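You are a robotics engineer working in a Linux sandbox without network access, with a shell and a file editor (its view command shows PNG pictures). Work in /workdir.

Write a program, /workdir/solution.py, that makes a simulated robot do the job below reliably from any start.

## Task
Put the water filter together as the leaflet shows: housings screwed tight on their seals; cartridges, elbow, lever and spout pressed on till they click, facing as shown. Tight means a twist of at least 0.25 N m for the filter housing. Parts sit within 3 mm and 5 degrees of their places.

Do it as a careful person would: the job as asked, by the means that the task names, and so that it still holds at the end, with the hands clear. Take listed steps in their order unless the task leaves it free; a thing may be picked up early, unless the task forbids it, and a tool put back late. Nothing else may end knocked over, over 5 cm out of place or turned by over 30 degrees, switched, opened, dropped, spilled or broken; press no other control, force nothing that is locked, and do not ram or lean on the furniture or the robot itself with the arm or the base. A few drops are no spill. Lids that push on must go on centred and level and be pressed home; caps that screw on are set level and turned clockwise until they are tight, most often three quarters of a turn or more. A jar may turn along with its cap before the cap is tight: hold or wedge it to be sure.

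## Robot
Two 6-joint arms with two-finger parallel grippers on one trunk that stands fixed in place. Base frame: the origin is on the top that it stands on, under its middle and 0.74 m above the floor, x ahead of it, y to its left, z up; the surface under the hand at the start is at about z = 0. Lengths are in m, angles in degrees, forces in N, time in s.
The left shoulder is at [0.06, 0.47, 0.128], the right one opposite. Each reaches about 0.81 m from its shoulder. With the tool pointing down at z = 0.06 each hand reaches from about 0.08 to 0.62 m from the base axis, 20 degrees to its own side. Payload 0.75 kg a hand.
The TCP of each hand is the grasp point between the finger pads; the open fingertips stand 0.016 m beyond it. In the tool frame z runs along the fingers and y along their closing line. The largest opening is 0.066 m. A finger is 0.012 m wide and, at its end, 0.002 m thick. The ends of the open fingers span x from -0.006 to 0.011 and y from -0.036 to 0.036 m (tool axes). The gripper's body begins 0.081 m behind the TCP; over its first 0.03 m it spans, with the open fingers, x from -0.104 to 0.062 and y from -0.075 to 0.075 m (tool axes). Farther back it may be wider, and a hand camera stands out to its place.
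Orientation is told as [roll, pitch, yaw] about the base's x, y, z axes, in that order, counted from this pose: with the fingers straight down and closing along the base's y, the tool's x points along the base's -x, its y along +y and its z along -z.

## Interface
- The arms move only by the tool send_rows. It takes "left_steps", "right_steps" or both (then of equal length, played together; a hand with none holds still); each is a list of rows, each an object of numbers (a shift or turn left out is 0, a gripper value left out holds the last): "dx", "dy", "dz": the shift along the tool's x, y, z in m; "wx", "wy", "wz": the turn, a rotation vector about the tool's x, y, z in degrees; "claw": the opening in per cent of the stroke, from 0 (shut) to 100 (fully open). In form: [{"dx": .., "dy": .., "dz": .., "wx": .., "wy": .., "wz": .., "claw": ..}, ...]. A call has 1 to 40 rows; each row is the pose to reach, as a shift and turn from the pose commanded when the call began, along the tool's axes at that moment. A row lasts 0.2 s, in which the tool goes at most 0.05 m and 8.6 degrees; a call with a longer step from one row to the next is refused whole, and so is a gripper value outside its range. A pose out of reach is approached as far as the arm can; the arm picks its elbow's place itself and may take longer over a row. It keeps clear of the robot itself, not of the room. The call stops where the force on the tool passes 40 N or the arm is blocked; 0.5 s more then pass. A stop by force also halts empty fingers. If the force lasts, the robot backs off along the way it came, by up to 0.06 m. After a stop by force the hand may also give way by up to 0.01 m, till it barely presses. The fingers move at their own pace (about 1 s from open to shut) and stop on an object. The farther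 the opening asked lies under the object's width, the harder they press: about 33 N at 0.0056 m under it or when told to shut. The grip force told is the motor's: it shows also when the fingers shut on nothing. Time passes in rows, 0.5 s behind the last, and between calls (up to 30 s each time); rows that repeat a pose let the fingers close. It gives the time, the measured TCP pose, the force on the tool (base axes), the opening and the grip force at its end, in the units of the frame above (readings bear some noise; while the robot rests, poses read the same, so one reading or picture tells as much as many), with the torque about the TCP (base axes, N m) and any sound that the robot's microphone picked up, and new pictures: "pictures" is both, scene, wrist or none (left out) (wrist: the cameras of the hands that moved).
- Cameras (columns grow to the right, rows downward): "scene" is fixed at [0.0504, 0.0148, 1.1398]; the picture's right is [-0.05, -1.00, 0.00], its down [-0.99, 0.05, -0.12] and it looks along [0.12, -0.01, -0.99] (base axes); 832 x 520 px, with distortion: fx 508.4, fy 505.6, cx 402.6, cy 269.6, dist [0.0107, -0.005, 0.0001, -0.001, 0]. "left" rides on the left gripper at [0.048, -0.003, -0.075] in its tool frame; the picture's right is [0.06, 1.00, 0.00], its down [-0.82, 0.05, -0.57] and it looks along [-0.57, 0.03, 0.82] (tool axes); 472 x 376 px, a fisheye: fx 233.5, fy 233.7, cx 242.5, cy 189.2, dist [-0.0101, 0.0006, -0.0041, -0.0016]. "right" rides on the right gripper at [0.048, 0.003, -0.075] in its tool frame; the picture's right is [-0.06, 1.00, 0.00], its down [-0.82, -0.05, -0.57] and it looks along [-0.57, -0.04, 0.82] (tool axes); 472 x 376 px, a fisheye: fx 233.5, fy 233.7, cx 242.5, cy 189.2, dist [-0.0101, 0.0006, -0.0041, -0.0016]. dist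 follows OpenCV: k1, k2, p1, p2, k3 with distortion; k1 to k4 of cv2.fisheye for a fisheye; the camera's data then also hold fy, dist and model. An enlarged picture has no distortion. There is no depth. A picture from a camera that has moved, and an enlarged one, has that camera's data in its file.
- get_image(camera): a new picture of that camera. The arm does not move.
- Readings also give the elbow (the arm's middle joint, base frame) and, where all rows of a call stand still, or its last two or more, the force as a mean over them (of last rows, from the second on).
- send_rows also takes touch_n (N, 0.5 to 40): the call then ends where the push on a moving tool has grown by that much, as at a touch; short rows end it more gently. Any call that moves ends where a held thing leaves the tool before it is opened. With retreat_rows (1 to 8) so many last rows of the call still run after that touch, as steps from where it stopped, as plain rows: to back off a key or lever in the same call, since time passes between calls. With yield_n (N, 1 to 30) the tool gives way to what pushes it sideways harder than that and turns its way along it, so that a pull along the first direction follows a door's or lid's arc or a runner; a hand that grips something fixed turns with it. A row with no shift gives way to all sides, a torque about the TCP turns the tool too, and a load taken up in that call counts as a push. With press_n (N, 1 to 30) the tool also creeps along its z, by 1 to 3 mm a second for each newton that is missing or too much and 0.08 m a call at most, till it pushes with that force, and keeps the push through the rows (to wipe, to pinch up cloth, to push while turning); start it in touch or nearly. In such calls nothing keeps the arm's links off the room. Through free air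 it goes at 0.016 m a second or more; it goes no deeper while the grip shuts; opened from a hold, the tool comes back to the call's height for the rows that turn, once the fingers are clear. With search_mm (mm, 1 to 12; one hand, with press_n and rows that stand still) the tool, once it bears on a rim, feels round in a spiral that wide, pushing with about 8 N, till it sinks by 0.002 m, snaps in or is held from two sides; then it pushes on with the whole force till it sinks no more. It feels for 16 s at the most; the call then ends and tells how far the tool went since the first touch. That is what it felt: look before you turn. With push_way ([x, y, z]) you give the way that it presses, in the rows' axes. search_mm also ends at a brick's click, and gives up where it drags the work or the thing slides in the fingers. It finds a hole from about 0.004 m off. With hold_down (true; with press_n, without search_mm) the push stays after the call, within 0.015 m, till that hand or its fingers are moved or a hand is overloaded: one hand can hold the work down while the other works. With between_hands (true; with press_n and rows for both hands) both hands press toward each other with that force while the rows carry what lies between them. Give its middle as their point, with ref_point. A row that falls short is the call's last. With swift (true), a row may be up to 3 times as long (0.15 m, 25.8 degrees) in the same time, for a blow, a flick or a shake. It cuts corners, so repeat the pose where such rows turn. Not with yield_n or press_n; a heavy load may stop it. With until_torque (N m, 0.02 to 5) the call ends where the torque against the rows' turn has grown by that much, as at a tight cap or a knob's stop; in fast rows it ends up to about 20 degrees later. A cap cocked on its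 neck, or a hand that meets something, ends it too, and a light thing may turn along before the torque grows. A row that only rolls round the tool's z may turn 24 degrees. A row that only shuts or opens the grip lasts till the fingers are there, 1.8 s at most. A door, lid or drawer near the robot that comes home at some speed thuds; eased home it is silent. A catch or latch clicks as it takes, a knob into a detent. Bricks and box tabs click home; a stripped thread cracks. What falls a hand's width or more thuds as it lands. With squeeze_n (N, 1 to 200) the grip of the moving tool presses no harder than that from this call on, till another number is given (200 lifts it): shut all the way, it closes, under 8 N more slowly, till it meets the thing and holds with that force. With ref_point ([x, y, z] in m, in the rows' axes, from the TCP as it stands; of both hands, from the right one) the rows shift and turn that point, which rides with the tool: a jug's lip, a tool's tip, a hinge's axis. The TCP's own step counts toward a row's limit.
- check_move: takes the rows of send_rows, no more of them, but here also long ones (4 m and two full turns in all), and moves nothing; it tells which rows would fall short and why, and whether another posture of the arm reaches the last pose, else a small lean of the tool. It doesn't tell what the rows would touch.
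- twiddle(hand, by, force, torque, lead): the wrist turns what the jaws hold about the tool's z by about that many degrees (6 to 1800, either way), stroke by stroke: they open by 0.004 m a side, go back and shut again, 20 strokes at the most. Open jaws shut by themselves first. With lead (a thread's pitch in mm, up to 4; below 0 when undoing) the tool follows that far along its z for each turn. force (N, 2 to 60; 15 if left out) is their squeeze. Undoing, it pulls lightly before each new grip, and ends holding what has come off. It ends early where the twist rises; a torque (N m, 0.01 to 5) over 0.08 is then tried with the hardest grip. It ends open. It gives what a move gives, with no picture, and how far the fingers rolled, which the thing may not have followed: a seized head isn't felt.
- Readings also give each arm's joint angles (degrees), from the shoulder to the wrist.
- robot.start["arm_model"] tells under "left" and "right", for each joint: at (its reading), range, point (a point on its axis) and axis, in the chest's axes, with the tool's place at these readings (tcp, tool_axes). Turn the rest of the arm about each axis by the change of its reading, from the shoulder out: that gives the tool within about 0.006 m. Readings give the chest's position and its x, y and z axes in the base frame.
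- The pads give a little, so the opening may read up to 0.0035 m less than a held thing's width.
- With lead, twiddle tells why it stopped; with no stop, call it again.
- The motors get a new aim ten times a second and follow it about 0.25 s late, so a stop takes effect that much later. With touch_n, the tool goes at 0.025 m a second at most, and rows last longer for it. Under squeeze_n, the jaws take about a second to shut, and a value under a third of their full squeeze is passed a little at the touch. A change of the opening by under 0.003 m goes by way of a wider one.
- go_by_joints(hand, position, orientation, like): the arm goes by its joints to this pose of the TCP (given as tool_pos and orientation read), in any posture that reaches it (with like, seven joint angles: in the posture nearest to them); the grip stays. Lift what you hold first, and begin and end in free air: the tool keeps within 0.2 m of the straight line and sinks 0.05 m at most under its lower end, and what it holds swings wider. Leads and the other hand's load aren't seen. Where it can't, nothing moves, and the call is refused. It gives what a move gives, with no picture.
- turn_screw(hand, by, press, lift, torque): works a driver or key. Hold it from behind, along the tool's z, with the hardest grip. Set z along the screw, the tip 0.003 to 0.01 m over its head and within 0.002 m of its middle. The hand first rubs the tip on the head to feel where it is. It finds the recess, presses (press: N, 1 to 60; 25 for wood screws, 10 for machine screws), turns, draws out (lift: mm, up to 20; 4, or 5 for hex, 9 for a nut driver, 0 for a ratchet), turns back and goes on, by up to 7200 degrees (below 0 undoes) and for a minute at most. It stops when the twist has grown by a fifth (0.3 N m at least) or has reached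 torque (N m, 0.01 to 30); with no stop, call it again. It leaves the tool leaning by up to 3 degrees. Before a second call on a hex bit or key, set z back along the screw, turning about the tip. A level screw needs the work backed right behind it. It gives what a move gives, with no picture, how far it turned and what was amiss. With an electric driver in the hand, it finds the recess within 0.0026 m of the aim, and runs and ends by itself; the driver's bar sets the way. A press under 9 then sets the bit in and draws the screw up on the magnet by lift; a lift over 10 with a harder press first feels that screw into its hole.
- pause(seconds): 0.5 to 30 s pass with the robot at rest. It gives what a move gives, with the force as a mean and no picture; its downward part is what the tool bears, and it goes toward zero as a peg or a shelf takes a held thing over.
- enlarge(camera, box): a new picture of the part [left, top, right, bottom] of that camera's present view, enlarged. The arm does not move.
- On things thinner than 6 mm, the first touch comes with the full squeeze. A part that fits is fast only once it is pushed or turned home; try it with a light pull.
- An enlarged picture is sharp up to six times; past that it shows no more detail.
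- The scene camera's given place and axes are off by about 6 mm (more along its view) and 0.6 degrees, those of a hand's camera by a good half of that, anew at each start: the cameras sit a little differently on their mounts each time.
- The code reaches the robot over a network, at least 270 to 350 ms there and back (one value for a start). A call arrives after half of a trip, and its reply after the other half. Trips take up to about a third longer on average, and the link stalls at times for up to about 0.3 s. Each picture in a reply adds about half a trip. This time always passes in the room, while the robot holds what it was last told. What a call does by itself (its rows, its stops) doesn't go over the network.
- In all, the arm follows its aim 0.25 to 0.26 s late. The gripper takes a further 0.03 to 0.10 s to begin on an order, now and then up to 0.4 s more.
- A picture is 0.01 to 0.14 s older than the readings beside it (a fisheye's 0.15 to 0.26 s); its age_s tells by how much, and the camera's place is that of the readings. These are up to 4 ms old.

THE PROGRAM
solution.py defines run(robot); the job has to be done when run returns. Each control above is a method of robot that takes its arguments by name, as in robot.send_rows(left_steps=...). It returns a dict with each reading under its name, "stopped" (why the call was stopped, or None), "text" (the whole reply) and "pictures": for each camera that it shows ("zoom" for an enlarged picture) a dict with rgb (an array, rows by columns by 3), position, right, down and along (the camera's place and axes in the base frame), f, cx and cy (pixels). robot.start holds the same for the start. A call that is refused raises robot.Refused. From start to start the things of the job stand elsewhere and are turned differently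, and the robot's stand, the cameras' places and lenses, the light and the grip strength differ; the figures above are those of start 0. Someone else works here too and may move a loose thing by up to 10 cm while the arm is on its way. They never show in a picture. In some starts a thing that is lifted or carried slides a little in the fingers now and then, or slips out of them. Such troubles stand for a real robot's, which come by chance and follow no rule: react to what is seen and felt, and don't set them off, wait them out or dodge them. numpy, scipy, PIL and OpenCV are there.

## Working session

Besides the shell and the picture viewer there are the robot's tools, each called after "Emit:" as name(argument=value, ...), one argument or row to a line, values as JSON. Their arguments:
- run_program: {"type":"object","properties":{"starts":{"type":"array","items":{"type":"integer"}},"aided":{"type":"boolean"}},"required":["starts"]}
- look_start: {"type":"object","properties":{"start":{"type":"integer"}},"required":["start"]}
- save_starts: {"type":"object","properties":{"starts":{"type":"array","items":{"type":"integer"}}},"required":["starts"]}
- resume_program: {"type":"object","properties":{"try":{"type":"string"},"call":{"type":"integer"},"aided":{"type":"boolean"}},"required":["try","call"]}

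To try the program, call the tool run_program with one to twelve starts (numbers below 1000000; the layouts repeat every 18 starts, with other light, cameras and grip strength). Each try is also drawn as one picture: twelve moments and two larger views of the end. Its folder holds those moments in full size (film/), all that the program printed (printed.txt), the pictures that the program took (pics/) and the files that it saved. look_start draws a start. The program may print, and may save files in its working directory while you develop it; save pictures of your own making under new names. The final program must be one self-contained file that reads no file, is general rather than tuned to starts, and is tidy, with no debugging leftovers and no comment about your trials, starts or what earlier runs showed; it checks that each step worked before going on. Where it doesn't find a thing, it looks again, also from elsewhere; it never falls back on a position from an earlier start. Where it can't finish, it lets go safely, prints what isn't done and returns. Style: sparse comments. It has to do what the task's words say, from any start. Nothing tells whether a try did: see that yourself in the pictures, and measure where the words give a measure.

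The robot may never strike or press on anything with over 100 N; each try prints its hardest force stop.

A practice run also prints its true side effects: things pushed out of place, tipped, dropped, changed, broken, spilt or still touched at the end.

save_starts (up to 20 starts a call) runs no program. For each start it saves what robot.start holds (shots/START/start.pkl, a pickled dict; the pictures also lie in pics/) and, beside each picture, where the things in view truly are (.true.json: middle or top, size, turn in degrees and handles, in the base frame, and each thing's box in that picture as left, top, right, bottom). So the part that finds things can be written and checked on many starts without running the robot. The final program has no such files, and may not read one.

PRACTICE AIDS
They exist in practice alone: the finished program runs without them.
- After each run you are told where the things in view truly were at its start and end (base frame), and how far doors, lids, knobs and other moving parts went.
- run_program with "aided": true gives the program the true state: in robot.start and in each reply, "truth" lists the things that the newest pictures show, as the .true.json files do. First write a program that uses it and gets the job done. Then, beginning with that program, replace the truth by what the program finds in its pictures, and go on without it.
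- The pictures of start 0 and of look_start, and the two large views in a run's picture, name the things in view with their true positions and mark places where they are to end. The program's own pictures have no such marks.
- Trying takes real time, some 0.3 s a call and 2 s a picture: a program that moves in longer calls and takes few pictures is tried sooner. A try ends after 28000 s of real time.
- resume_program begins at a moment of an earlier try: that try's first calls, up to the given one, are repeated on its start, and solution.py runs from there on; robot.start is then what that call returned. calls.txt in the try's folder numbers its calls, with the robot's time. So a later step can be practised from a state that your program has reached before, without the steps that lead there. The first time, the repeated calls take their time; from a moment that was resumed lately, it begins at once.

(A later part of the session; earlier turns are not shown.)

```bash
cd /workdir && cat src/find.py
```

```text
# ---- Finding things

WANTED = {'base': 1, 'leaflet': 1, 'tray': 2, 'housing': 2, 'carbon': 1, 'seal': 2,
          'lever': 1, 'sediment': 1, 'spout': 1, 'elbow': 1}
YAWS = {'tray': (0, 90), 'leaflet': (-110, -70)}
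LEAST = {kind: 0.55 for kind in WANTED} | {'base': 0.72, 'tray': 0.45, 'spout': 0.48}
SPOUT_AXIS = np.array([*np.outer(range(15, 130, 8), Z), *(rx(np.arange(0, 181, 15)) @ Y * 30 + [0, -30, 130])]) / 1000
HOLDER, CRADLES = pose(rx(2), (0, 0.096, 0.0055)), [(x, -0.075, 0.015) for x in (-0.055, 0.055)]


@lru_cache(None)
def template(kind, direction):
    """Some points, tangents and colours of a model's outline, seen from a direction."""
    model = MODELS[kind]
    p, along, _, inner, outer = silhouette(model, pose(), model.middle + 0.45 * unit(np.array(direction)), 500)
    some = np.flatnonzero(~akin(inner, outer))
    some = some[(np.arange(70) * 0.618 % 1 * len(some)).astype(int)] if len(some) else some
    return p[some], along[some], inner[some]


def widened(image, pixels):
    return cv2.dilate(image, np.ones((2 * int(pixels + 0.5) + 1,) * 2, np.uint8))


def covered(view, scene):
    """The pixels that the solids of a scene take up."""
    mask = np.zeros(view.rgb.shape[:2], np.uint8)
    for model, T in scene:
        for s in model.solids:
            p = apply(T, np.linspace(s.a, s.b, 9).reshape(-1, 3))
            p = p[angle_between(p - view.T[:3, 3], view.T[:3, 2]) < 75]
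            if len(p):
                cv2.fillConvexPoly(mask, cv2.convexHull(np.int32(view.project(p))), 1)
    return mask > 0


def in_sight(view, p, scene):
    """Which of some points neither a scene nor the robot hides from a view's camera."""
    to = p - view.T[:3, 3]
    return cast([*scene, *view.blockers], view.T[:3, 3], unit(to))[0] > np.linalg.norm(to, axis=1)


def edge_maps(view):
    """The strength of a view's edges in eight directions, without those of the robot."""
    tone = np.stack(tones(cv2.GaussianBlur(view.image, (0, 0), 0.8)), -1) * np.float32([0.4, 0.55, 0.55])
    gx, gy = cv2.Sobel(tone, -1, 1, 0), cv2.Sobel(tone, -1, 0, 1)
    xx, yy, xy = (gx * gx).sum(-1), (gy * gy).sum(-1), (gx * gy).sum(-1)
    robot = widened(np.float32(covered(view, view.blockers)), 3)
    strength = (xx + yy) / (xx + yy + 0.12 ** 2) * (1 - 0.7 * robot)
    return np.float32([strength * np.maximum(0, ((yy - xx) * np.cos(a) - 2 * xy * np.sin(a)) / (xx + yy + 1e-9)) ** 2
                       for a in np.arange(8) * np.pi / 4])


def matches(view, maps, kind, rest, region, solid, base):
    """Scores and poses of the best matches of a thing's outline, all round and all over a region."""
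    model, eye, size = MODELS[kind], view.T[:3, 3], np.array(view.rgb.shape[1::-1])
    rest = pose(p=apply(rest, model.middle) * [-1, -1, 0]) @ rest
    middle, extent = apply(rest, model.middle), np.linalg.norm(apply(rest, model.corners)[:, :2], axis=1).max()
    slack = 0.0015 + 0.05 * extent
    grid = np.mgrid[region[0][0]:region[1][0]:1.2 * slack, region[0][1]:region[1][1]:1.2 * slack, 0:1].reshape(3, -1).T
    grid[distances(grid + 0.02 * Z, base, np.ones(len(grid))) < 0, 2] = BASE_MARKS[0, 2]
    grid = grid[view.shows(view.project(grid + middle), 0)]
    if not len(grid):
        return []
    scale = view.f / np.median(np.linalg.norm(grid + middle - eye, axis=1))
    colours = sorted({s.colour for s in model.solids} - {None, 'white top'})
    tints = np.array([widened(np.float32(0.1 + 0.9 * looks(c, view.image)), slack * scale) for c in colours])
    near = np.array([(widened(m, slack * scale) + widened(m, 0.4 * slack * scale)) / 2 for m in maps])
    promise = widened(near.max(0) * tints.max(0), np.median(model.half) * scale)
    grid = grid[promise[tuple(view.project(grid + middle).astype(int).T[::-1])] > 0.5]
    if kind in GRASPS:
        grid = grid[distances(grid + 0.005 * Z, [(ROBOT_STAND, pose())], np.ones(len(grid))) > 0]
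        grid = grid[in_sight(view, grid + middle, solid)]
    step = 360 if kind in ROUND and rest[2, 2] > 0.99 else np.degrees(2 * slack / extent)
    yaws = np.arange(*YAWS.get(kind, (0, 360)), step)
    cells, found = np.floor(grid / 0.1) @ [100, 1, 0], []
    for cell in np.unique(cells):
        spots = grid[cells == cell]
        centre = spots.mean(0)
        for yaw in yaws:
            T = pose(rz(yaw), centre) @ rest
            p, along, inner = template(kind, tuple(np.round(5 * unit(apply(inv(T), eye) - model.middle))))
            p, left = apply(T, p), spots
            uv, J = view.project(p), view.slopes(p)
            way = np.round(heading(np.einsum('nij,nj->in', J, along @ T[:3, :3].T)) / 22.5).astype(int) % 8
            tint = np.searchsorted(colours, inner)
            for n, keep in ((10, 80), (len(p), 1)) if len(p) else ():
                at = uv[:n] + ((left - centre) @ J[:n].reshape(-1, 3).T).reshape(len(left), n, 2) + 0.5
                u, v = np.clip(at, 0, size - 1).astype(int).transpose(2, 0, 1)
                score = np.where(view.shows(at, 0), near[way[:n], v, u] * tints[tint[:n], v, u], 0.3).mean(1)
                left = left[np.argsort(-score)[:keep]]
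            found += [(score.max(), pose(p=left[0] - centre) @ T, eye)] if len(p) else []
    return found


def sparkle(views, T, others):
    """How much of the spout at T glitters where its chrome mirrors the room above, 0 to 1."""
    p, found = apply(T, SPOUT_AXIS), [np.full(1, 0.75)]
    along = unit(np.gradient(p, axis=0))
    for view in views:
        ray = unit(p - view.T[:3, 3])
        seen = view.shows(view.project(p)) & in_sight(view, p, others)
        across = unit(np.cross(along, ray))[:, None] * np.linspace(-0.003, 0.003, 7)[:, None]
        y = tones(cv2.remap(view.image, np.float32(view.project(p[:, None] + across)), None, cv2.INTER_LINEAR))[0]
        upward = 2 * np.sum(ray * along, 1) * along[:, 2] - ray[:, 2] > 0.2
        found.append((ramp(y.std(1), 0.05, 0.15) * ramp(y.max(1), 4.5, 4.9))[seen & upward])
    return np.concatenate(found).mean()


class Survey:
    """Finds things in a set of views, whose own errors are scatter."""

    def __init__(self, world, views, scatter, region=None):
        self.world, self.views, self.scatter = world, views, scatter
        self.table = (-0.02, -0.7), world.walls
        self.region = self.table if region is None else region
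        self.edges = [edge_maps(view) for view in views]
        self.explained = []

    def judge(self, thing, starts=1):
        """Fits a thing in the views that show it best; tells how well it matches, or None if none shows it."""
        if thing.kind == 'base':
            self.world.calibration.put_base(thing.T)
        others = self.world.scenery(thing) + [(ROBOT_STAND, pose())]
        shown = [(len(contour(view, thing.model, thing.T, others)[0]), k) for k, view in enumerate(self.views)
                 if view.shows(view.project(thing.corners)).mean() > 0.4]
        views = [self.views[k] for count, k in sorted(shown)[:-4:-1] if count > 25]
        fits = [thing.refine(view, others, self.scatter, starts) for view in views]
        counts = np.array([fit.count for fit in fits], float)
        if counts.sum() > 20:
            quality = np.average([fit.score * (fit.surprise < 30) for fit in fits], weights=counts ** 2)
            return quality + 0.4 * (sparkle(views, thing.T, others) - 0.75) if thing.kind == 'spout' else quality

    def openness(self, thing):
        """The share of a thing's outline that other things leave open in the best view."""
        counts = [[len(contour(view, thing.model, thing.T, others)[0]) for others in (self.world.scenery(), ())]
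                  for view in self.views]
        return max((shown / max(whole, 1) for shown, whole in counts), default=0)

    def guesses(self, kind, rests, wide):
        for thing in set(self.world.things) - set(self.explained):
            self.explained.append(thing)
            for view, maps in zip(self.views, self.edges):
                outline = np.zeros(maps.shape[1:], np.float32)
                outline[tuple(np.int32(contour(view, thing.model, thing.T)[1] + 0.5).T[::-1])] = 1
                maps *= 1 - 0.7 * widened(outline, 3)
        solid = [(ROBOT_STAND, pose())] + [(t.model, t.T) for t in self.world.things if t.kind not in ('tray', 'rails')]
        base = [(t.model, t.T) for t in self.world.all('base') if self.world.begun and kind in GRASPS]
        return [match for view, maps in zip(self.views, self.edges) if view.fisheye == wide
                for rest in rests for match in matches(view, maps, kind, rest, self.region, solid, base)]

    def lay(self, thing, eye):
        """Slides a part along the line of sight till it rests on something; tells if it is propped up."""
        below = [(t.model, t.T) for t in self.world.things if t.kind in ('tray', 'rails', 'base')]
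        propped, squat = False, np.ptp(thing.corners[:, 2]) < 0.07
        for most in (0, 0.25, 0.25, 0.1):
            p, above = skin_balls(thing.model, thing.T)[:, :3], thing.middle * [1, 1, 0] + 10 * Z
            ground = np.maximum(10 - cast(below, above, unit(p - above))[0], 0)
            propped |= np.ptp(ground[p[:, 2] < p[:, 2].min() + 0.01]) > 0.002 and thing.kind != 'seal'
            lift, most = np.c_[np.ones(len(p)), np.cross(p - p.mean(0), Z)[:, :2]], most * propped * squat
            rise, *tip = linprog([1, 0, 0], -lift, p[:, 2] - ground, bounds=[(None, None)] + 2 * [(-most, most)]).x
            thing.T = nudged(thing.T, np.r_[(eye - thing.middle) / (eye - thing.middle)[2] * rise, tip, 0], p.mean(0))
        return propped

    def rank(self, kind, guesses, tries=6, loose=False):
        """Fits the best few of the guesses that differ; the things come back in the order of their quality."""
        tried, near = [], self.region is not self.table
        for score, T, eye in sorted(guesses, key=lambda guess: -guess[0]):
            thing, corners = Thing(kind, T), apply(T, MODELS[kind].corners)
            extent = np.linalg.norm((corners - thing.middle)[:, :2], axis=1).max()
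            slack = 0.0015 + 0.05 * extent
            if any(np.linalg.norm(other.middle - thing.middle) < 0.9 * extent for other in self.world.all(kind)) or \
                    any(np.abs(old - corners).max() < 4 * slack for old, _ in tried):
                continue
            thing.unsure = kind in GRASPS and (self.lay(thing, eye) or loose or 0.1 < abs(T[2, 2]) < 0.99)
            lift, tilt = (0.003, 12) if thing.unsure else (0.002, 1.5) if kind in GRASPS else (0.0003, 0.05)
            thing.doubt = spread([slack, slack, lift], [tilt, tilt, np.degrees(slack / extent)])
            refuted = sum(k == kind and np.linalg.norm(p - thing.middle) < 0.015 for k, p in self.world.refuted)
            thing.quality = self.judge(thing, 4 if near or kind == 'spout' else 1) or 0
            thing.quality += -ramp(self.openness(thing), 0.75, 0.2) if near else 0.3 * (score - 0.8) - 0.15 * refuted
            thing.match = score  #dev
            tried.append((corners, thing))
            if len(tried) == tries:
                break
        things = sorted((thing for _, thing in tried), key=lambda thing: -thing.quality)
        note('  rank', kind, ['%.2f/%.2f' % (t.match, t.quality) for t in things[:5]], things and (bool(things[0].unsure), truth_of(things[0])))  #dev
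        return things

    def review(self):
        """Doubts or forgets the things that do not show where they were."""
        world = self.world
        for thing in [thing for thing in world.things if thing.kind in WANTED and thing.seat is None]:
            if thing.kind != 'base' and all(arm.held is not thing for arm in world.arms.values()):
                before, thing.doubt = thing.T, spread([0.004, 0.004, 0.0002], [0.05, 0.05, 3])
                quality = self.judge(thing)
                note('  review', thing.kind, quality and round(quality, 2))  #dev
                if quality is not None and quality < LEAST[thing.kind] - 0.05:
                    thing.T, thing.unsure = before, True
                    if thing.kind not in GRASPS:
                        world.things.remove(thing)

    def find(self, kind):
        """Adds the missing things of a kind, trying the likelier ways for them to lie first."""
        world, guesses = self.world, []
        holders = [tray.T @ pose(rz(a)) @ HOLDER for tray in world.all('tray') for a in range(0, 360, 90)]
        upright = [(0.8, T, T[:3, 3] + Z) for T in holders]
        stages = [(rests[kind], False) for rests in (RESTS, FALLEN, LEANING)[:2 + world.begun] if kind in GRASPS]
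        stages.append((RESTS[kind], True))
        convincing = LEAST[kind] + (0 if kind == 'tray' or kind == 'spout' and not world.begun else 0.22)
        while len(world.all(kind)) < WANTED[kind]:
            things = self.rank(kind, upright, 8) if kind == 'spout' else self.rank(kind, guesses)
            while stages and not (things and things[0].quality > convincing):
                more = self.guesses(kind, *stages.pop(0))
                things = sorted(things + self.rank(kind, more), key=lambda thing: -thing.quality)
                guesses += more
            if not things or things[0].quality < LEAST[kind]:
                return
            things[0].unsure |= things[0].quality < 0.8 or world.begun or things[0].T[2, 2] < 0.9
            world.things.append(things[0])
            if kind == 'base':
                world.calibration.put_base(things[0].T)
            elif kind == 'seal' and not world.all('rails'):
                self.find_rails(things[0])

    def find_rails(self, seal):
        """The seals come on rails, which lie along one side of a tray."""
        for T in (tray.T @ pose(rz(a)) for tray in self.world.all('tray') for a in range(0, 360, 90)):
            if np.linalg.norm(apply(T, CRADLES) - seal.middle, axis=1).min() < 0.02:
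                self.world.things.append(Thing('rails', T))
                self.lay(seal, seal.middle + Z)
                seal.doubt = spread([0.004, 0.004, 0.001], 1.5)
                return self.judge(seal)


def find_walls(world, views):
    """The walls stand behind the table and at its left, where its wood ends."""
    grid = np.mgrid[0.1:0.9:0.005, -0.6:0.9:0.005, 0:1][..., 0].transpose(1, 2, 0)
    wood = np.zeros(grid.shape[:2], bool)
    for view in views:
        uv = view.project(grid)
        wood |= view.shows(uv) & (looks('wood', cv2.remap(view.image, np.float32(uv), None, cv2.INTER_LINEAR)) > 0.7)
    wood = cv2.morphologyEx(np.uint8(wood), cv2.MORPH_OPEN, np.ones((7, 7), np.uint8))
    world.walls = tuple(grid[..., k][wood.sum(1 - k, keepdims=True) * wood > 25].max(initial=world.walls[k])
                        for k in (0, 1))
    world.enclose(CLUTTER)


def take_post(world, points, *how):
    """Takes the nearest free hand that can see some points to where it does, and tells which; None if there is none."""
    for arm in sorted(world.arms.values(), key=lambda arm: np.linalg.norm(SHOULDER[arm.side] - points.mean(0))):
        if not arm.held:
            world.park(world.other(arm))
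            q = world.vantage(arm, points, *how)
            if q is not None:
                arm.travel(q)
                return arm


def photograph(world, points, *how):
    """A wide and an enlarged view of some points, if a hand can see them."""
    arm = take_post(world, points, *how)
    wide = arm and world.look(arm.side)
    return [wide, world.zoom(wide, points)] if arm else []


def fallen_cartridge(thing):
    return thing.kind in ('sediment', 'carbon') and abs(thing.T[2, 2]) < 0.7


def bore_shows(view, thing, others):
    """Above zero if a view shows a cartridge's bore at its foot, or a plain head; below zero if the other way round."""
    T, eye, sign = Fit([view], thing.model, thing.T, spread(0.002, 1), others).T, view.T[:3, 3], 0
    for height, outward in ((0, -1), (2 * thing.model.half[2], 1)):
        p = apply(T, np.vstack([rz(np.arange(0, 360, 30)) @ [r, 0, height] for r in (0.002, 0.005, 0.011)]))
        seen = view.shows(view.project(p)) & in_sight(view, p, others)
        if angle_between(eye - p[0], outward * T[:3, 2]) < 72 and seen.all():
            y = tones(cv2.remap(view.image, np.float32(view.project(p)[None]), None, cv2.INTER_LINEAR))[0]
            note('  bore', outward, '%.2f' % np.ptp(np.percentile(y, (10, 90))))  #dev
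            sign += outward * (0.3 - np.ptp(np.percentile(y, (10, 90))))
    return sign


def near_look(thing, views):
    """Where to look at a part from, so as to see it from near by and from another side than in some views."""
    middle, radius, axis = thing.middle, thing.model.radius, thing.T[:3, 2] * fallen_cartridge(thing)

    def dislike(q, eyes):
        return 6 * np.linalg.norm(eyes - middle, axis=1) - 3 * np.abs(unit(eyes - middle) @ axis) + \
            sum(3 * ramp(angle_between(eyes - middle, view.T[:3, 3] - middle), 60, 10) for view in views)

    points = middle + (radius + 0.01) * np.vstack([X, Y, -X, -Y, Z, 0 * Z]) * [1, 1, 0.8]
    return points, (0.12 + 2 * radius, 0.42), (15, 55), [thing], dislike


def inspect(world, thing):
    """Makes sure of a part, and of how it lies, by near looks from three sides; forgets it if it is not there."""
    views, middle = [], thing.middle
    for _ in range(3):
        views += photograph(world, *near_look(thing, views))[1:]
    keep_views(world, views, 'near', thing)  #dev
    world.things.remove(thing)
    survey = Survey(world, views, spread(0.002, 0.5), (middle[:2] - 0.03, middle[:2] + 0.03))
    found = survey.rank(thing.kind, [(1, thing.T, middle + Z)], loose=True)
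    for rests in (RESTS[thing.kind] + FALLEN[thing.kind], LEANING[thing.kind]):
        guesses = survey.guesses(thing.kind, rests, False)
        found += survey.rank(thing.kind, guesses, loose=True) + survey.rank(thing.kind, guesses, 3)
        best = max(found, key=lambda thing: thing.quality, default=None)
        if best and best.quality > 0.8:
            break
    for view in views: best and snap('inspect', view, world, best)  #dev
    if best and best.quality > LEAST[thing.kind] + 0.07:
        thing.T, thing.unsure = best.T, False
        if fallen_cartridge(thing) and sum(bore_shows(view, thing, world.scenery()) for view in views) < 0:
            thing.T = thing.T @ pose(rx(180), 2 * thing.model.middle)
        world.things.append(thing)
    else:
        world.refuted.append((thing.kind, middle))
    note('  inspect', thing.kind, thing in world.things, truth_of(thing))  #dev
    return thing in world.things


def inspect_base(world, base):
    """Makes sure of the base's place by near looks; forgets the base if it is not there."""
    for _ in range(2):
        views = photograph(world, apply(world.calibration.base(), BASE_MARKS), (0.26, 0.4), (0, 40))
        fit = views and world.follow_base(views[:1])
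        note('  inspect base', fit and (fit.good, round(fit.score, 2), round(fit.count), pg(fit.miss)))  #dev
        if fit and fit.good:
            base.unsure = False
            return True
    world.things.remove(base)
    return False


def best_match(world, thing, trials):
    """Fits a thing from one trial (views, pose, doubt, boldness) after another till it matches well; tells how well."""
    others, found = world.scenery(thing), []
    for views, thing.T, thing.doubt, bold in trials:
        fits = [thing.refine(view, others, spread(0.0005, 0.3), 3 + 2 * bold) for view in views]
        counts, scores = np.array([(fit.count * (fit.count > 20), fit.score * (fit.surprise < 30)) for fit in fits]).T
        found.append((counts @ (scores - 0.4) - 4 * bold, counts @ scores / max(counts.sum(), 1), thing.T))
        _, quality, thing.T = max(found, key=lambda entry: entry[0])
        if quality > 0.82:
            break
    note('  match', len(found), '%.2f' % quality, ['%.0f' % f[0] for f in found], ['%.2f/%d' % (f.score, f.count) for f in fits])  #dev
    return quality


def find_in_hand(world, arm, views, slip):
    """Finds the held part in some views, allowing for more and more of a slide in the fingers."""
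    thing, trials, expected = arm.held, [], arm.T @ arm.grip
    lever = expected[:3, :3] @ (thing.model.middle - arm.pinch)
    for order, bold, sunk in ((1, 1, 0), (-1, 1, 0), (1, 2, 8), (-1, 2, 8), (1, 3, 18), (-1, 3, -10), (-1, 3, 18)):
        shift, turn = bold * slip, bold * 1200 * slip
        doubt = spread([shift, 0.001, shift], [turn / 3, turn, turn / 2], arm.T[:3, :3], lever) + \
            spread(0, [0, 0, 6 * (bold - 1)], expected[:3, :3], lever)
        trials.append((views[::order], raised(expected, -sunk / 1000), doubt, bold))
    if best_match(world, thing, trials) < LEAST[thing.kind]:
        raise Trouble('the %s cannot be made out in the hand' % thing.kind)
    note('  measure', pg(gap(thing.T, expected, expected[:3, 3])), truth_of(thing))  #dev
    arm.grip = inv(arm.T) @ thing.T


def find_seated(world, thing, views, expected):
    """Finds a part on the base in some views, allowing for more and more of a turn; tells whether it is there."""
    trials, tilt = [], 3 if thing.kind == 'seal' else 1
    for turn in (0,) if thing.kind in ROUND else (0, -10, 10, -20, 20, -35, 35):
        T = expected @ pose(rz(turn))
        doubt = spread([0.0008, 0.0008, 0.003], [tilt, tilt, 4], arm=T[:3, :3] @ thing.model.middle)
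        trials += [(views[::order], T, doubt, 1 + (turn != 0)) for order in (1, -1)[:len(views)]]
    return best_match(world, thing, trials) > LEAST[thing.kind] - 0.05


class Sweep:
    """Looks over the table, at the places that have been seen least first."""

    def __init__(self, world, spots):
        self.world, self.views = world, []
        self.grid = np.mgrid[0.015:0.7:0.03, -0.555:0.7:0.03, 0.01:1][..., 0].transpose(1, 2, 0)
        self.need = np.ones(self.grid.shape[:2])
        for spot in spots:
            self.need += 6 * (np.linalg.norm(self.grid[..., :2] - spot[:2], axis=2) < 0.16)

    def unseen(self):
        world, p = self.world, self.grid.reshape(-1, 3)
        solid = [(ROBOT_STAND, pose())] + [(t.model, t.T) for t in world.things if t.kind not in ('tray', 'rails')]
        free = distances(p, solid, np.full(len(p), 0.01)) > 0.005
        left = np.float64(free & np.all(p[:, :2] < np.subtract(world.walls, 0.02), 1))
        for view in self.views[1::2]:
            left[in_sight(view, p, solid) & view.shows(view.project(p), 0.05 * view.f)] *= 0.05
        return self.need * left.reshape(self.need.shape)

    def look(self, count, enough):
        """Up to count more looks, as long as enough is left unseen."""
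        before = len(self.views)
        for _ in range(count):
            unseen = self.unseen()
            worth = cv2.GaussianBlur(unseen, (11, 11), 4, borderType=cv2.BORDER_CONSTANT)
            if worth.max() < enough:
                break
            window = np.linalg.norm(self.grid - self.grid.reshape(-1, 3)[worth.argmax()], axis=2) < 0.2
            window &= unseen > 0.3 * unseen[window].max()
            points = self.grid[window]
            around = np.vstack([points + 0.04 * way for way in (X, Y, -X, -Y)])
            self.views += photograph(self.world, around, (0.4, 0.52), (0, 35))
            self.need[window] *= 0.5
            if self.world.all('base'):
                find_walls(self.world, self.views[-2:])
            note('  sweep', np.round(points.mean(0)[:2], 2), len(points), round(worth.max(), 3), len(self.views), np.round(self.world.walls, 2))  #dev
        return self.views[before:]


def find_base(world):
    """Finds the base with an arm whose errors are not known yet."""
    sweep = Sweep(world, [0.3 * X])
    for _ in range(15):
        views = sweep.look(1, 0)
        Survey(world, views, spread(0.02, 3)).find('base')
        if world.all('base'):
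            if world.sight_base(views[:1]).good:
                world.all('base')[0].unsure = False
                return
            world.things.remove(*world.all('base'))
    raise Trouble('the base is nowhere to be seen')


def take_stock(world, spots=()):
    """Looks at some spots, then over the whole table, till all things are where they are thought to be."""
    world.enclose(CLUTTER)
    sweep, checks = Sweep(world, spots), {kind: inspect for kind in GRASPS} | {'base': inspect_base}
    if spots and not all([inspect_base(world, base) for base in world.all('base')]):
        sweep = Sweep(world, [world.calibration.base()[:3, 3]])
    for count, enough in ((3, 0.8) if spots else (11, 0.07), (3, 0), (5, 0), (8, 0), (8, 0)):
        views = sweep.look(count, enough)
        keep_views(world, views)  #dev
        survey = Survey(world, views, spread(0.004, 0.7))
        survey.review()
        for kind in WANTED:
            for _ in range(3):
                survey.find(kind)
                if kind not in checks or all([checks[kind](world, thing) for thing in world.all(kind) if thing.unsure]):
                    break
        if all(len(world.all(kind)) == count for kind, count in WANTED.items()):
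            break
    for arm in world.arms.values():
        world.park(arm)
    world.enclose(0)
    if not world.all('base'):
        raise Trouble('the base is nowhere to be seen')
```

Emit:
run_program(
  starts=[92,93,94,95,96,97,98,99,100,101,102,103],
  aided=true,
)

```text
start 92: the program ran to its end; ended at 1519 s after 720 calls; force stops 0; side effects: none; picture: runs/026_start92/film.png
truly, at the start (base frame, m): water filter foot middle [0.272, 0.096, 0.03], turned 2.0 degrees; filter seal middle [0.278, 0.456, 0.015], turned 86.0 degrees; filter seal middle [0.27, 0.346, 0.015], turned 86.0 degrees; inlet elbow middle [0.493, 0.431, 0.013], turned 21.0 degrees; flow lever middle [0.336, -0.04, 0.012], turned 84.0 degrees; sediment cartridge middle [0.418, 0.409, 0.054], turned 18.0 degrees; carbon cartridge middle [0.188, 0.349, 0.05], turned -102.0 degrees; filter housing middle [0.349, -0.156, 0.076], turned 121.0 degrees; filter housing middle [0.259, -0.304, 0.076], turned -152.0 degrees; filter spout middle [0.409, -0.231, 0.088], turned -93.0 degrees; grey housing tray middle [0.345, -0.228, 0.01], turned -93.0 degrees; grey cartridge tray middle [0.349, 0.396, 0.01], turned -94.0 degrees; filter leaflet middle [0.606, 0.14, 0.133], turned -90.0 degrees
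truly, at the end (base frame, m): water filter foot middle [0.273, 0.097, 0.03], turned 2.0 degrees; filter seal middle [0.322, 0.129, 0.034], turned 40.0 degrees; filter seal middle [0.222, 0.125, 0.034], turned 34.0 degrees; inlet elbow middle [0.193, 0.047, 0.055], turned 1.0 degrees; flow lever middle [0.346, 0.037, 0.052], turned 2.0 degrees; sediment cartridge middle [0.222, 0.125, 0.098], turned -45.0 degrees; carbon cartridge middle [0.322, 0.128, 0.098], turned -124.0 degrees; filter housing middle [0.222, 0.125, 0.108], turned 174.0 degrees; filter housing middle [0.322, 0.128, 0.108], turned 169.0 degrees; filter spout middle [0.275, 0.022, 0.117], turned 2.0 degrees; grey cartridge tray middle [0.348, 0.396, 0.01], turned -94.0 degrees
The filter is put together.

start 93: the program ran to its end; ended at 1319 s after 656 calls; force stops 0; side effects: none; picture: runs/026_start93/film.png
truly, at the start (base frame, m): water filter foot middle [0.336, -0.035, 0.03], turned -92.0 degrees; filter seal middle [0.282, 0.335, 0.015], turned 90.0 degrees; filter seal middle [0.282, 0.225, 0.015], turned 90.0 degrees; inlet elbow middle [0.478, 0.006, 0.008], turned -83.0 degrees; flow lever middle [0.18, -0.128, 0.012], turned 95.0 degrees; sediment cartridge middle [0.423, 0.373, 0.054], turned -43.0 degrees; carbon cartridge middle [0.038, 0.233, 0.05], turned 116.0 degrees; filter housing middle [0.467, -0.165, 0.072], turned 13.0 degrees; filter housing middle [0.265, -0.31, 0.076], turned 12.0 degrees; filter spout middle [0.409, -0.385, 0.088], turned -81.0 degrees; grey cartridge tray middle [0.357, 0.28, 0.01], turned -90.0 degrees; filter leaflet middle [0.625, -0.04, 0.133], turned -90.0 degrees; grey housing tray middle [0.345, -0.395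, 0.01], turned -81.0 degrees
truly, at the end (base frame, m): water filter foot middle [0.339, -0.037, 0.03], turned -94.0 degrees; filter seal middle [0.366, -0.089, 0.034], turned 29.0 degrees; filter seal middle [0.372, 0.011, 0.034], turned 98.0 degrees; inlet elbow middle [0.297, 0.047, 0.055], turned -95.0 degrees; flow lever middle [0.273, -0.105, 0.052], turned -94.0 degrees; sediment cartridge middle [0.372, 0.011, 0.098], turned -81.0 degrees; carbon cartridge middle [0.366, -0.089, 0.099], turned 36.0 degrees; filter housing middle [0.372, 0.011, 0.108], turned 31.0 degrees; filter housing middle [0.366, -0.089, 0.108], turned 15.0 degrees; filter spout middle [0.264, -0.032, 0.117], turned -93.0 degrees; grey housing tray middle [0.345, -0.396, 0.01], turned -81.0 degrees; grey cartridge tray middle [0.357, 0.28, 0.01], turned -90.0 degrees
The filter is put together.

start 94: the program ran to its end; ended at 1395 s after 677 calls; force stops 0; side effects: none; picture: runs/026_start94/film.png
truly, at the start (base frame, m): water filter foot middle [0.315, -0.034, 0.03], turned -92.0 degrees; filter seal middle [0.202, 0.372, 0.015], turned 88.0 degrees; filter seal middle [0.198, 0.262, 0.015], turned 88.0 degrees; inlet elbow middle [0.302, 0.192, 0.013], turned -176.0 degrees; flow lever middle [0.19, -0.354, 0.016], turned 163.0 degrees; sediment cartridge middle [0.461, 0.338, 0.05], turned 107.0 degrees; carbon cartridge middle [0.179, 0.051, 0.05], turned 107.0 degrees; filter housing middle [0.489, -0.299, 0.072], turned -104.0 degrees; filter housing middle [0.215, -0.22, 0.076], turned 57.0 degrees; filter spout middle [0.35, -0.314, 0.088], turned -93.0 degrees; filter leaflet middle [0.575, 0.01, 0.133], turned -90.0 degrees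; grey housing tray middle [0.286, -0.311, 0.01], turned -93.0 degrees; grey cartridge tray middle [0.275, 0.314, 0.01], turned -92.0 degrees
truly, at the end (base frame, m): water filter foot middle [0.316, -0.034, 0.03], turned -92.0 degrees; filter seal middle [0.344, -0.085, 0.034], turned 170.0 degrees; filter seal middle [0.348, 0.014, 0.034], turned 86.0 degrees; inlet elbow middle [0.271, 0.048, 0.055], turned -92.0 degrees; flow lever middle [0.252, -0.104, 0.052], turned -92.0 degrees; sediment cartridge middle [0.347, 0.014, 0.098], turned 82.0 degrees; carbon cartridge middle [0.344, -0.085, 0.098], turned 82.0 degrees; filter housing middle [0.347, 0.015, 0.108], turned -57.0 degrees; filter housing middle [0.344, -0.085, 0.108], turned 32.0 degrees; filter spout middle [0.241, -0.032, 0.117], turned -91.0 degrees; grey housing tray middle [0.285, -0.311, 0.01], turned -93.0 degrees; grey cartridge tray middle [0.264, 0.315, 0.01], turned -94.0 degrees
The filter is put together.

start 95: the program ran to its end; ended at 1360 s after 666 calls; force stops 0; side effects: none; picture: runs/026_start95/film.png
truly, at the start (base frame, m): water filter foot middle [0.24, 0.062, 0.03], turned -91.0 degrees; filter seal middle [0.22, 0.38, 0.015], turned 90.0 degrees; filter seal middle [0.22, 0.27, 0.015], turned 90.0 degrees; inlet elbow middle [0.377, 0.036, 0.008], turned 48.0 degrees; flow lever middle [0.231, -0.117, 0.012], turned 146.0 degrees; sediment cartridge middle [0.365, 0.384, 0.054], turned -39.0 degrees; carbon cartridge middle [0.366, 0.523, 0.05], turned 116.0 degrees; filter housing middle [0.394, -0.055, 0.072], turned -130.0 degrees; filter housing middle [0.359, -0.409, 0.076], turned 138.0 degrees; filter spout middle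 [0.333, -0.308, 0.088], turned -90.0 degrees; grey cartridge tray middle [0.295, 0.325, 0.01], turned -90.0 degrees; filter leaflet middle [0.575, 0.01, 0.133], turned -90.0 degrees; grey housing tray middle [0.268, -0.308, 0.01], turned -90.0 degrees
truly, at the end (base frame, m): water filter foot middle [0.241, 0.063, 0.03], turned -90.0 degrees; filter seal middle [0.271, 0.014, 0.034], turned 58.0 degrees; filter seal middle [0.271, 0.114, 0.034], turned 76.0 degrees; inlet elbow middle [0.194, 0.144, 0.055], turned -89.0 degrees; flow lever middle [0.181, -0.009, 0.052], turned -90.0 degrees; sediment cartridge middle [0.271, 0.114, 0.099], turned -73.0 degrees; carbon cartridge middle [0.272, 0.014, 0.098], turned 44.0 degrees; filter housing middle [0.271, 0.114, 0.108], turned -151.0 degrees; filter housing middle [0.272, 0.014, 0.108], turned 176.0 degrees; filter spout middle [0.167, 0.063, 0.117], turned -89.0 degrees; grey cartridge tray middle [0.295, 0.325, 0.01], turned -90.0 degrees; grey housing tray middle [0.267, -0.309, 0.01], turned -90.0 degrees
The filter is put together.

start 96: the program ran to its end; ended at 1410 s after 684 calls; force stops 0; side effects: none; picture: runs/026_start96/film.png
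truly, at the start (base frame, m): water filter foot middle [0.419, -0.07, 0.03], turned -87.0 degrees; filter seal middle [0.254, 0.368, 0.015], turned 90.0 degrees; filter seal middle [0.254, 0.258, 0.015], turned 90.0 degrees; inlet elbow middle [0.381, 0.318, 0.012], turned -155.0 degrees; flow lever middle [0.521, -0.417, 0.012], turned -160.0 degrees; sediment cartridge middle [0.119, 0.112, 0.05], turned -67.0 degrees; carbon cartridge middle [0.296, -0.002, 0.05], turned 99.0 degrees; filter housing middle [0.214, -0.145, 0.072], turned -106.0 degrees; filter housing middle [0.385, -0.288, 0.076], turned -169.0 degrees; filter spout middle [0.391, -0.355, 0.088], turned -92.0 degrees; filter leaflet middle [0.624, -0.061, 0.133], turned -90.0 degrees; grey housing tray middle [0.326, -0.353, 0.01], turned -92.0 degrees; grey cartridge tray middle [0.329, 0.312, 0.01], turned -90.0 degrees
truly, at the end (base frame, m): water filter foot middle [0.418, -0.07, 0.03], turned -86.0 degrees; filter seal middle [0.451, -0.117, 0.034], turned -157.0 degrees; filter seal middle [0.445, -0.019, 0.034], turned 60.0 degrees; inlet elbow middle [0.366, 0.008, 0.055], turned -86.0 degrees; flow lever middle [0.361, -0.146, 0.052], turned -86.0 degrees; sediment cartridge middle [0.445, -0.018, 0.098], turned -98.0 degrees; carbon cartridge middle [0.451, -0.118, 0.099], turned 75.0 degrees; filter housing middle [0.445, -0.018, 0.108], turned -83.0 degrees; filter housing middle [0.451, -0.118, 0.108], turned -131.0 degrees; filter spout middle [0.344, -0.074, 0.117], turned -87.0 degrees; grey housing tray middle [0.325, -0.353, 0.01], turned -92.0 degrees; grey cartridge tray middle [0.329, 0.312, 0.01], turned -90.0 degrees
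The filter is put together.

start 97: the program ran to its end; ended at 1294 s after 605 calls; force stops 0; side effects: none; picture: runs/026_start97/film.png
truly, at the start (base frame, m): water filter foot middle [0.225, -0.078, 0.03], turned 114.0 degrees; filter seal middle [0.229, 0.286, 0.015], turned 96.0 degrees; filter seal middle [0.241, 0.176, 0.015], turned 96.0 degrees; inlet elbow middle [0.375, 0.02, 0.008], turned -81.0 degrees; flow lever middle [0.415, -0.074, 0.012], turned 129.0 degrees; sediment cartridge middle [0.093, 0.273, 0.05], turned -16.0 degrees; carbon cartridge middle [0.378, 0.212, 0.054], turned -98.0 degrees; filter housing middle [0.304, -0.303, 0.076], turned -133.0 degrees; filter housing middle [0.405, -0.225, 0.072], turned -118.0 degrees; filter spout middle [0.36, -0.405, 0.088], turned -90.0 degrees; grey cartridge tray middle [0.31, 0.239, 0.01], turned -84.0 degrees; filter leaflet middle [0.576, -0.1, 0.133], turned -90.0 degrees; grey housing tray middle [0.295, -0.405, 0.01], turned -90.0 degrees
truly, at the end (base frame, m): water filter foot middle [0.223, -0.079, 0.03], turned 115.0 degrees; filter seal middle [0.174, -0.047, 0.034], turned 71.0 degrees; filter seal middle [0.216, -0.137, 0.034], turned 44.0 degrees; inlet elbow middle [0.299, -0.133, 0.055], turned 114.0 degrees; flow lever middle [0.248, 0.012, 0.052], turned 115.0 degrees; sediment cartridge middle [0.217, -0.137, 0.098], turned -102.0 degrees; carbon cartridge middle [0.174, -0.047, 0.098], turned -134.0 degrees; filter housing middle [0.174, -0.046, 0.108], turned -103.0 degrees; filter housing middle [0.217, -0.137, 0.108], turned -101.0 degrees; filter spout middle [0.29, -0.048, 0.117], turned 115.0 degrees; grey housing tray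 middle [0.295, -0.405, 0.01], turned -90.0 degrees
The filter is put together.

start 98: the program ran to its end; ended at 1308 s after 624 calls; force stops 0; side effects: none; picture: runs/026_start98/film.png
truly, at the start (base frame, m): water filter foot middle [0.304, 0.089, 0.03], turned 38.0 degrees; filter seal middle [0.271, 0.445, 0.015], turned 92.0 degrees; filter seal middle [0.274, 0.335, 0.015], turned 92.0 degrees; inlet elbow middle [0.438, 0.43, 0.012], turned 167.0 degrees; flow lever middle [0.204, -0.356, 0.016], turned -96.0 degrees; sediment cartridge middle [0.383, 0.411, 0.054], turned -119.0 degrees; carbon cartridge middle [0.359, 0.341, 0.054], turned -108.0 degrees; filter housing middle [0.419, -0.087, 0.072], turned -176.0 degrees; filter housing middle [0.314, -0.367, 0.076], turned 13.0 degrees; filter spout middle [0.384, -0.273, 0.088], turned -83.0 degrees; grey cartridge tray middle [0.347, 0.392, 0.01], turned -88.0 degrees; grey housing tray middle [0.32, -0.281, 0.01], turned -83.0 degrees; filter leaflet middle [0.61, 0.027, 0.133], turned -93.0 degrees
truly, at the end (base frame, m): water filter foot middle [0.304, 0.089, 0.03], turned 38.0 degrees; filter seal middle [0.325, 0.144, 0.034], turned 56.0 degrees; filter seal middle [0.246, 0.082, 0.034], turned 67.0 degrees; inlet elbow middle [0.269, 0.002, 0.055], turned 37.0 degrees; flow lever middle [0.399, 0.085, 0.052], turned 38.0 degrees; sediment cartridge middle [0.246, 0.082, 0.098], turned -169.0 degrees; carbon cartridge middle [0.325, 0.144, 0.098], turned -133.0 degrees; filter housing middle [0.246, 0.082, 0.108], turned 170.0 degrees; filter housing middle [0.325, 0.144, 0.108], turned 31.0 degrees; filter spout middle [0.35, 0.03, 0.117], turned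 38.0 degrees; grey cartridge tray middle [0.347, 0.392, 0.01], turned -88.0 degrees; grey housing tray middle [0.319, -0.282, 0.01], turned -83.0 degrees
The filter is put together.

start 99: the program ran to its end; ended at 1475 s after 720 calls; force stops 0; side effects: none; picture: runs/026_start99/film.png
truly, at the start (base frame, m): water filter foot middle [0.244, 0.02, 0.03], turned 110.0 degrees; filter seal middle [0.194, 0.366, 0.015], turned 96.0 degrees; filter seal middle [0.206, 0.257, 0.015], turned 96.0 degrees; inlet elbow middle [0.279, 0.199, 0.016], turned 60.0 degrees; flow lever middle [0.332, -0.212, 0.016], turned -25.0 degrees; sediment cartridge middle [0.37, 0.426, 0.054], turned 176.0 degrees; carbon cartridge middle [0.274, 0.378, 0.054], turned -177.0 degrees; filter housing middle [0.52, -0.268, 0.072], turned 177.0 degrees; filter housing middle [0.301, -0.406, 0.076], turned 45.0 degrees; filter spout middle [0.333, -0.309, 0.088], turned -91.0 degrees; grey cartridge tray middle [0.275, 0.319, 0.01], turned -84.0 degrees; filter leaflet middle [0.558, 0.011, 0.133], turned -94.0 degrees; grey housing tray middle [0.268, -0.308, 0.01], turned -91.0 degrees
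truly, at the end (base frame, m): water filter foot middle [0.245, 0.019, 0.03], turned 109.0 degrees; filter seal middle [0.201, 0.057, 0.034], turned 74.0 degrees; filter seal middle [0.233, -0.038, 0.034], turned 78.0 degrees; inlet elbow middle [0.316, -0.042, 0.055], turned 111.0 degrees; flow lever middle [0.279, 0.107, 0.052], turned 109.0 degrees; sediment cartridge middle [0.233, -0.038, 0.098], turned 106.0 degrees; carbon cartridge middle [0.2, 0.057, 0.098], turned 139.0 degrees; filter housing middle [0.233, -0.038, 0.108], turned -171.0 degrees; filter housing middle [0.2, 0.057, 0.108], turned 70.0 degrees; filter spout middle [0.315, 0.044, 0.117], turned 109.0 degrees; grey cartridge tray middle [0.275, 0.32, 0.01], turned -84.0 degrees; grey housing tray middle [0.268, -0.308, 0.01], turned -91.0 degrees
The filter is put together.

start 100: the program ran to its end; ended at 1372 s after 675 calls; force stops 0; side effects: none; picture: runs/026_start100/film.png
truly, at the start (base frame, m): water filter foot middle [0.371, 0.102, 0.03], turned 7.0 degrees; filter seal middle [0.248, 0.414, 0.015], turned 94.0 degrees; filter seal middle [0.255, 0.304, 0.015], turned 94.0 degrees; inlet elbow middle [0.547, 0.362, 0.008], turned 23.0 degrees; flow lever middle [0.195, 0.162, 0.012], turned -64.0 degrees; sediment cartridge middle [0.428, 0.453, 0.054], turned -46.0 degrees; carbon cartridge middle [0.407, 0.573, 0.05], turned 97.0 degrees; filter housing middle [0.4, -0.043, 0.072], turned -117.0 degrees; filter housing middle [0.337, -0.219, 0.076], turned 173.0 degrees; filter spout middle [0.389, -0.296, 0.088], turned -85.0 degrees; grey housing tray middle [0.324, -0.302, 0.01], turned -85.0 degrees; grey cartridge tray middle [0.326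, 0.364, 0.01], turned -86.0 degrees
truly, at the end (base frame, m): water filter foot middle [0.371, 0.106, 0.03], turned 9.0 degrees; filter seal middle [0.416, 0.143, 0.034], turned 62.0 degrees; filter seal middle [0.317, 0.128, 0.034], turned 77.0 degrees; inlet elbow middle [0.299, 0.047, 0.055], turned 8.0 degrees; flow lever middle [0.452, 0.057, 0.052], turned 9.0 degrees; sediment cartridge middle [0.317, 0.128, 0.098], turned -94.0 degrees; carbon cartridge middle [0.416, 0.144, 0.098], turned 35.0 degrees; filter housing middle [0.317, 0.128, 0.108], turned -118.0 degrees; filter housing middle [0.416, 0.144, 0.108], turned 129.0 degrees; filter spout middle [0.383, 0.032, 0.117], turned 9.0 degrees; grey cartridge tray middle [0.326, 0.364, 0.01], turned -86.0 degrees; grey housing tray middle [0.324, -0.301, 0.01], turned -85.0 degrees
The filter is put together.

start 101: the program ran to its end; ended at 1633 s after 812 calls; force stops 0; side effects: none; picture: runs/026_start101/film.png
truly, at the start (base frame, m): water filter foot middle [0.387, 0.112, 0.03], turned 175.0 degrees; filter seal middle [0.266, 0.428, 0.015], turned 90.0 degrees; filter seal middle [0.265, 0.318, 0.015], turned 90.0 degrees; inlet elbow middle [0.347, 0.311, 0.012], turned -33.0 degrees; flow lever middle [0.117, -0.065, 0.012], turned -94.0 degrees; sediment cartridge middle [0.628, 0.366, 0.05], turned 39.0 degrees; carbon cartridge middle [0.191, 0.045, 0.05], turned -92.0 degrees; filter housing middle [0.221, -0.204, 0.076], turned 178.0 degrees; filter housing middle [0.244, -0.33, 0.076], turned -129.0 degrees; filter spout middle [0.373, -0.291, 0.088], turned -100.0 degrees; grey cartridge tray middle [0.34, 0.372, 0.01], turned -90.0 degrees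; grey housing tray middle [0.309, -0.28, 0.01], turned -100.0 degrees; filter leaflet middle [0.625, 0.06, 0.133], turned -90.0 degrees
truly, at the end (base frame, m): water filter foot middle [0.387, 0.111, 0.03], turned 175.0 degrees; filter seal middle [0.335, 0.086, 0.034], turned 41.0 degrees; filter seal middle [0.434, 0.077, 0.034], turned 99.0 degrees; inlet elbow middle [0.471, 0.151, 0.055], turned 174.0 degrees; flow lever middle [0.32, 0.179, 0.052], turned 175.0 degrees; sediment cartridge middle [0.434, 0.077, 0.098], turned 7.0 degrees; carbon cartridge middle [0.334, 0.086, 0.098], turned -76.0 degrees; filter housing middle [0.434, 0.077, 0.108], turned 179.0 degrees; filter housing middle [0.334, 0.086, 0.108], turned -52.0 degrees; filter spout middle [0.393, 0.186, 0.117], turned 175.0 degrees; grey cartridge tray middle [0.349, 0.369, 0.01], turned -90.0 degrees; grey housing tray middle [0.308, -0.28, 0.01], turned -100.0 degrees
spout: the spout cannot be made out in the hand
The filter is put together.

start 102: the program ran to its end; ended at 1793 s after 853 calls; force stops 0; side effects: none; picture: runs/026_start102/film.png
truly, at the start (base frame, m): water filter foot middle [0.283, -0.063, 0.03], turned -96.0 degrees; filter seal middle [0.243, 0.302, 0.015], turned 93.0 degrees; filter seal middle [0.249, 0.192, 0.015], turned 93.0 degrees; inlet elbow middle [0.63, 0.236, 0.008], turned -80.0 degrees; flow lever middle [0.311, -0.326, 0.016], turned 108.0 degrees; sediment cartridge middle [0.394, 0.323, 0.054], turned -136.0 degrees; carbon cartridge middle [0.539, 0.161, 0.05], turned 94.0 degrees; filter housing middle [0.467, -0.08, 0.072], turned 13.0 degrees; filter housing middle [0.435, -0.213, 0.072],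 turned -168.0 degrees; filter spout middle [0.41, -0.405, 0.088], turned -90.0 degrees; grey cartridge tray middle [0.321, 0.251, 0.01], turned -87.0 degrees; filter leaflet middle [0.617, -0.143, 0.133], turned -91.0 degrees; grey housing tray middle [0.345, -0.405, 0.01], turned -90.0 degrees
truly, at the end (base frame, m): water filter foot middle [0.29, -0.069, 0.03], turned -101.0 degrees; filter seal middle [0.329, -0.026, 0.034], turned 29.0 degrees; filter seal middle [0.31, -0.124, 0.034], turned 42.0 degrees; inlet elbow middle [0.259, 0.019, 0.055], turned -101.0 degrees; flow lever middle [0.216, -0.128, 0.052], turned -101.0 degrees; sediment cartridge middle [0.33, -0.027, 0.099], turned 148.0 degrees; carbon cartridge middle [0.31, -0.125, 0.099], turned 51.0 degrees; filter housing middle [0.31, -0.124, 0.108], turned 52.0 degrees; filter housing middle [0.329, -0.026, 0.108], turned -144.0 degrees; filter spout middle [0.216, -0.056, 0.117], turned -100.0 degrees; grey housing tray middle [0.345, -0.405, 0.01], turned -90.0 degrees; grey cartridge tray middle [0.319, 0.255, 0.01], turned -87.0 degrees
elbow: the elbow faces the wrong way
The filter is put together.

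start 103: the program ran to its end; ended at 1517 s after 721 calls; force stops 0; side effects: none; picture: runs/026_start103/film.png
truly, at the start (base frame, m): water filter foot middle [0.335, 0.051, 0.03], turned -95.0 degrees; filter seal middle [0.27, 0.43, 0.015], turned 90.0 degrees; filter seal middle [0.27, 0.32, 0.015], turned 90.0 degrees; inlet elbow middle [0.482, 0.138, 0.008], turned -154.0 degrees; flow lever middle [0.206, 0.039, 0.012], turned 61.0 degrees; sediment cartridge middle [0.59, 0.338, 0.05], turned 112.0 degrees; carbon cartridge middle [0.319, 0.57, 0.05], turned -108.0 degrees; filter housing middle [0.329, -0.352, 0.076], turned -153.0 degrees; filter housing middle [0.156, -0.113, 0.072], turned 64.0 degrees; filter spout middle [0.421, -0.255, 0.088], turned -93.0 degrees; grey cartridge tray middle [0.345, 0.375, 0.01], turned -90.0 degrees; grey housing tray middle [0.357, -0.252, 0.01], turned -93.0 degrees
truly, at the end (base frame, m): water filter foot middle [0.336, 0.051, 0.03], turned -94.0 degrees; filter seal middle [0.363, -0.001, 0.034], turned 24.0 degrees; filter seal middle [0.37, 0.099, 0.034], turned 71.0 degrees; inlet elbow middle [0.295, 0.136, 0.055], turned -92.0 degrees; flow lever middle [0.27, -0.016, 0.052], turned -95.0 degrees; sediment cartridge middle [0.37, 0.099, 0.098], turned 77.0 degrees; carbon cartridge middle [0.363, 0.0, 0.098], turned 157.0 degrees; filter housing middle [0.363, -0.001, 0.108], turned -124.0 degrees; filter housing middle [0.37, 0.099, 0.108], turned 80.0 degrees; filter spout middle [0.262, 0.057, 0.117], turned -95.0 degrees; grey cartridge tray middle [0.345, 0.375, 0.01], turned -90.0 degrees
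lever: the lever is not where it was
The filter is put together.
```

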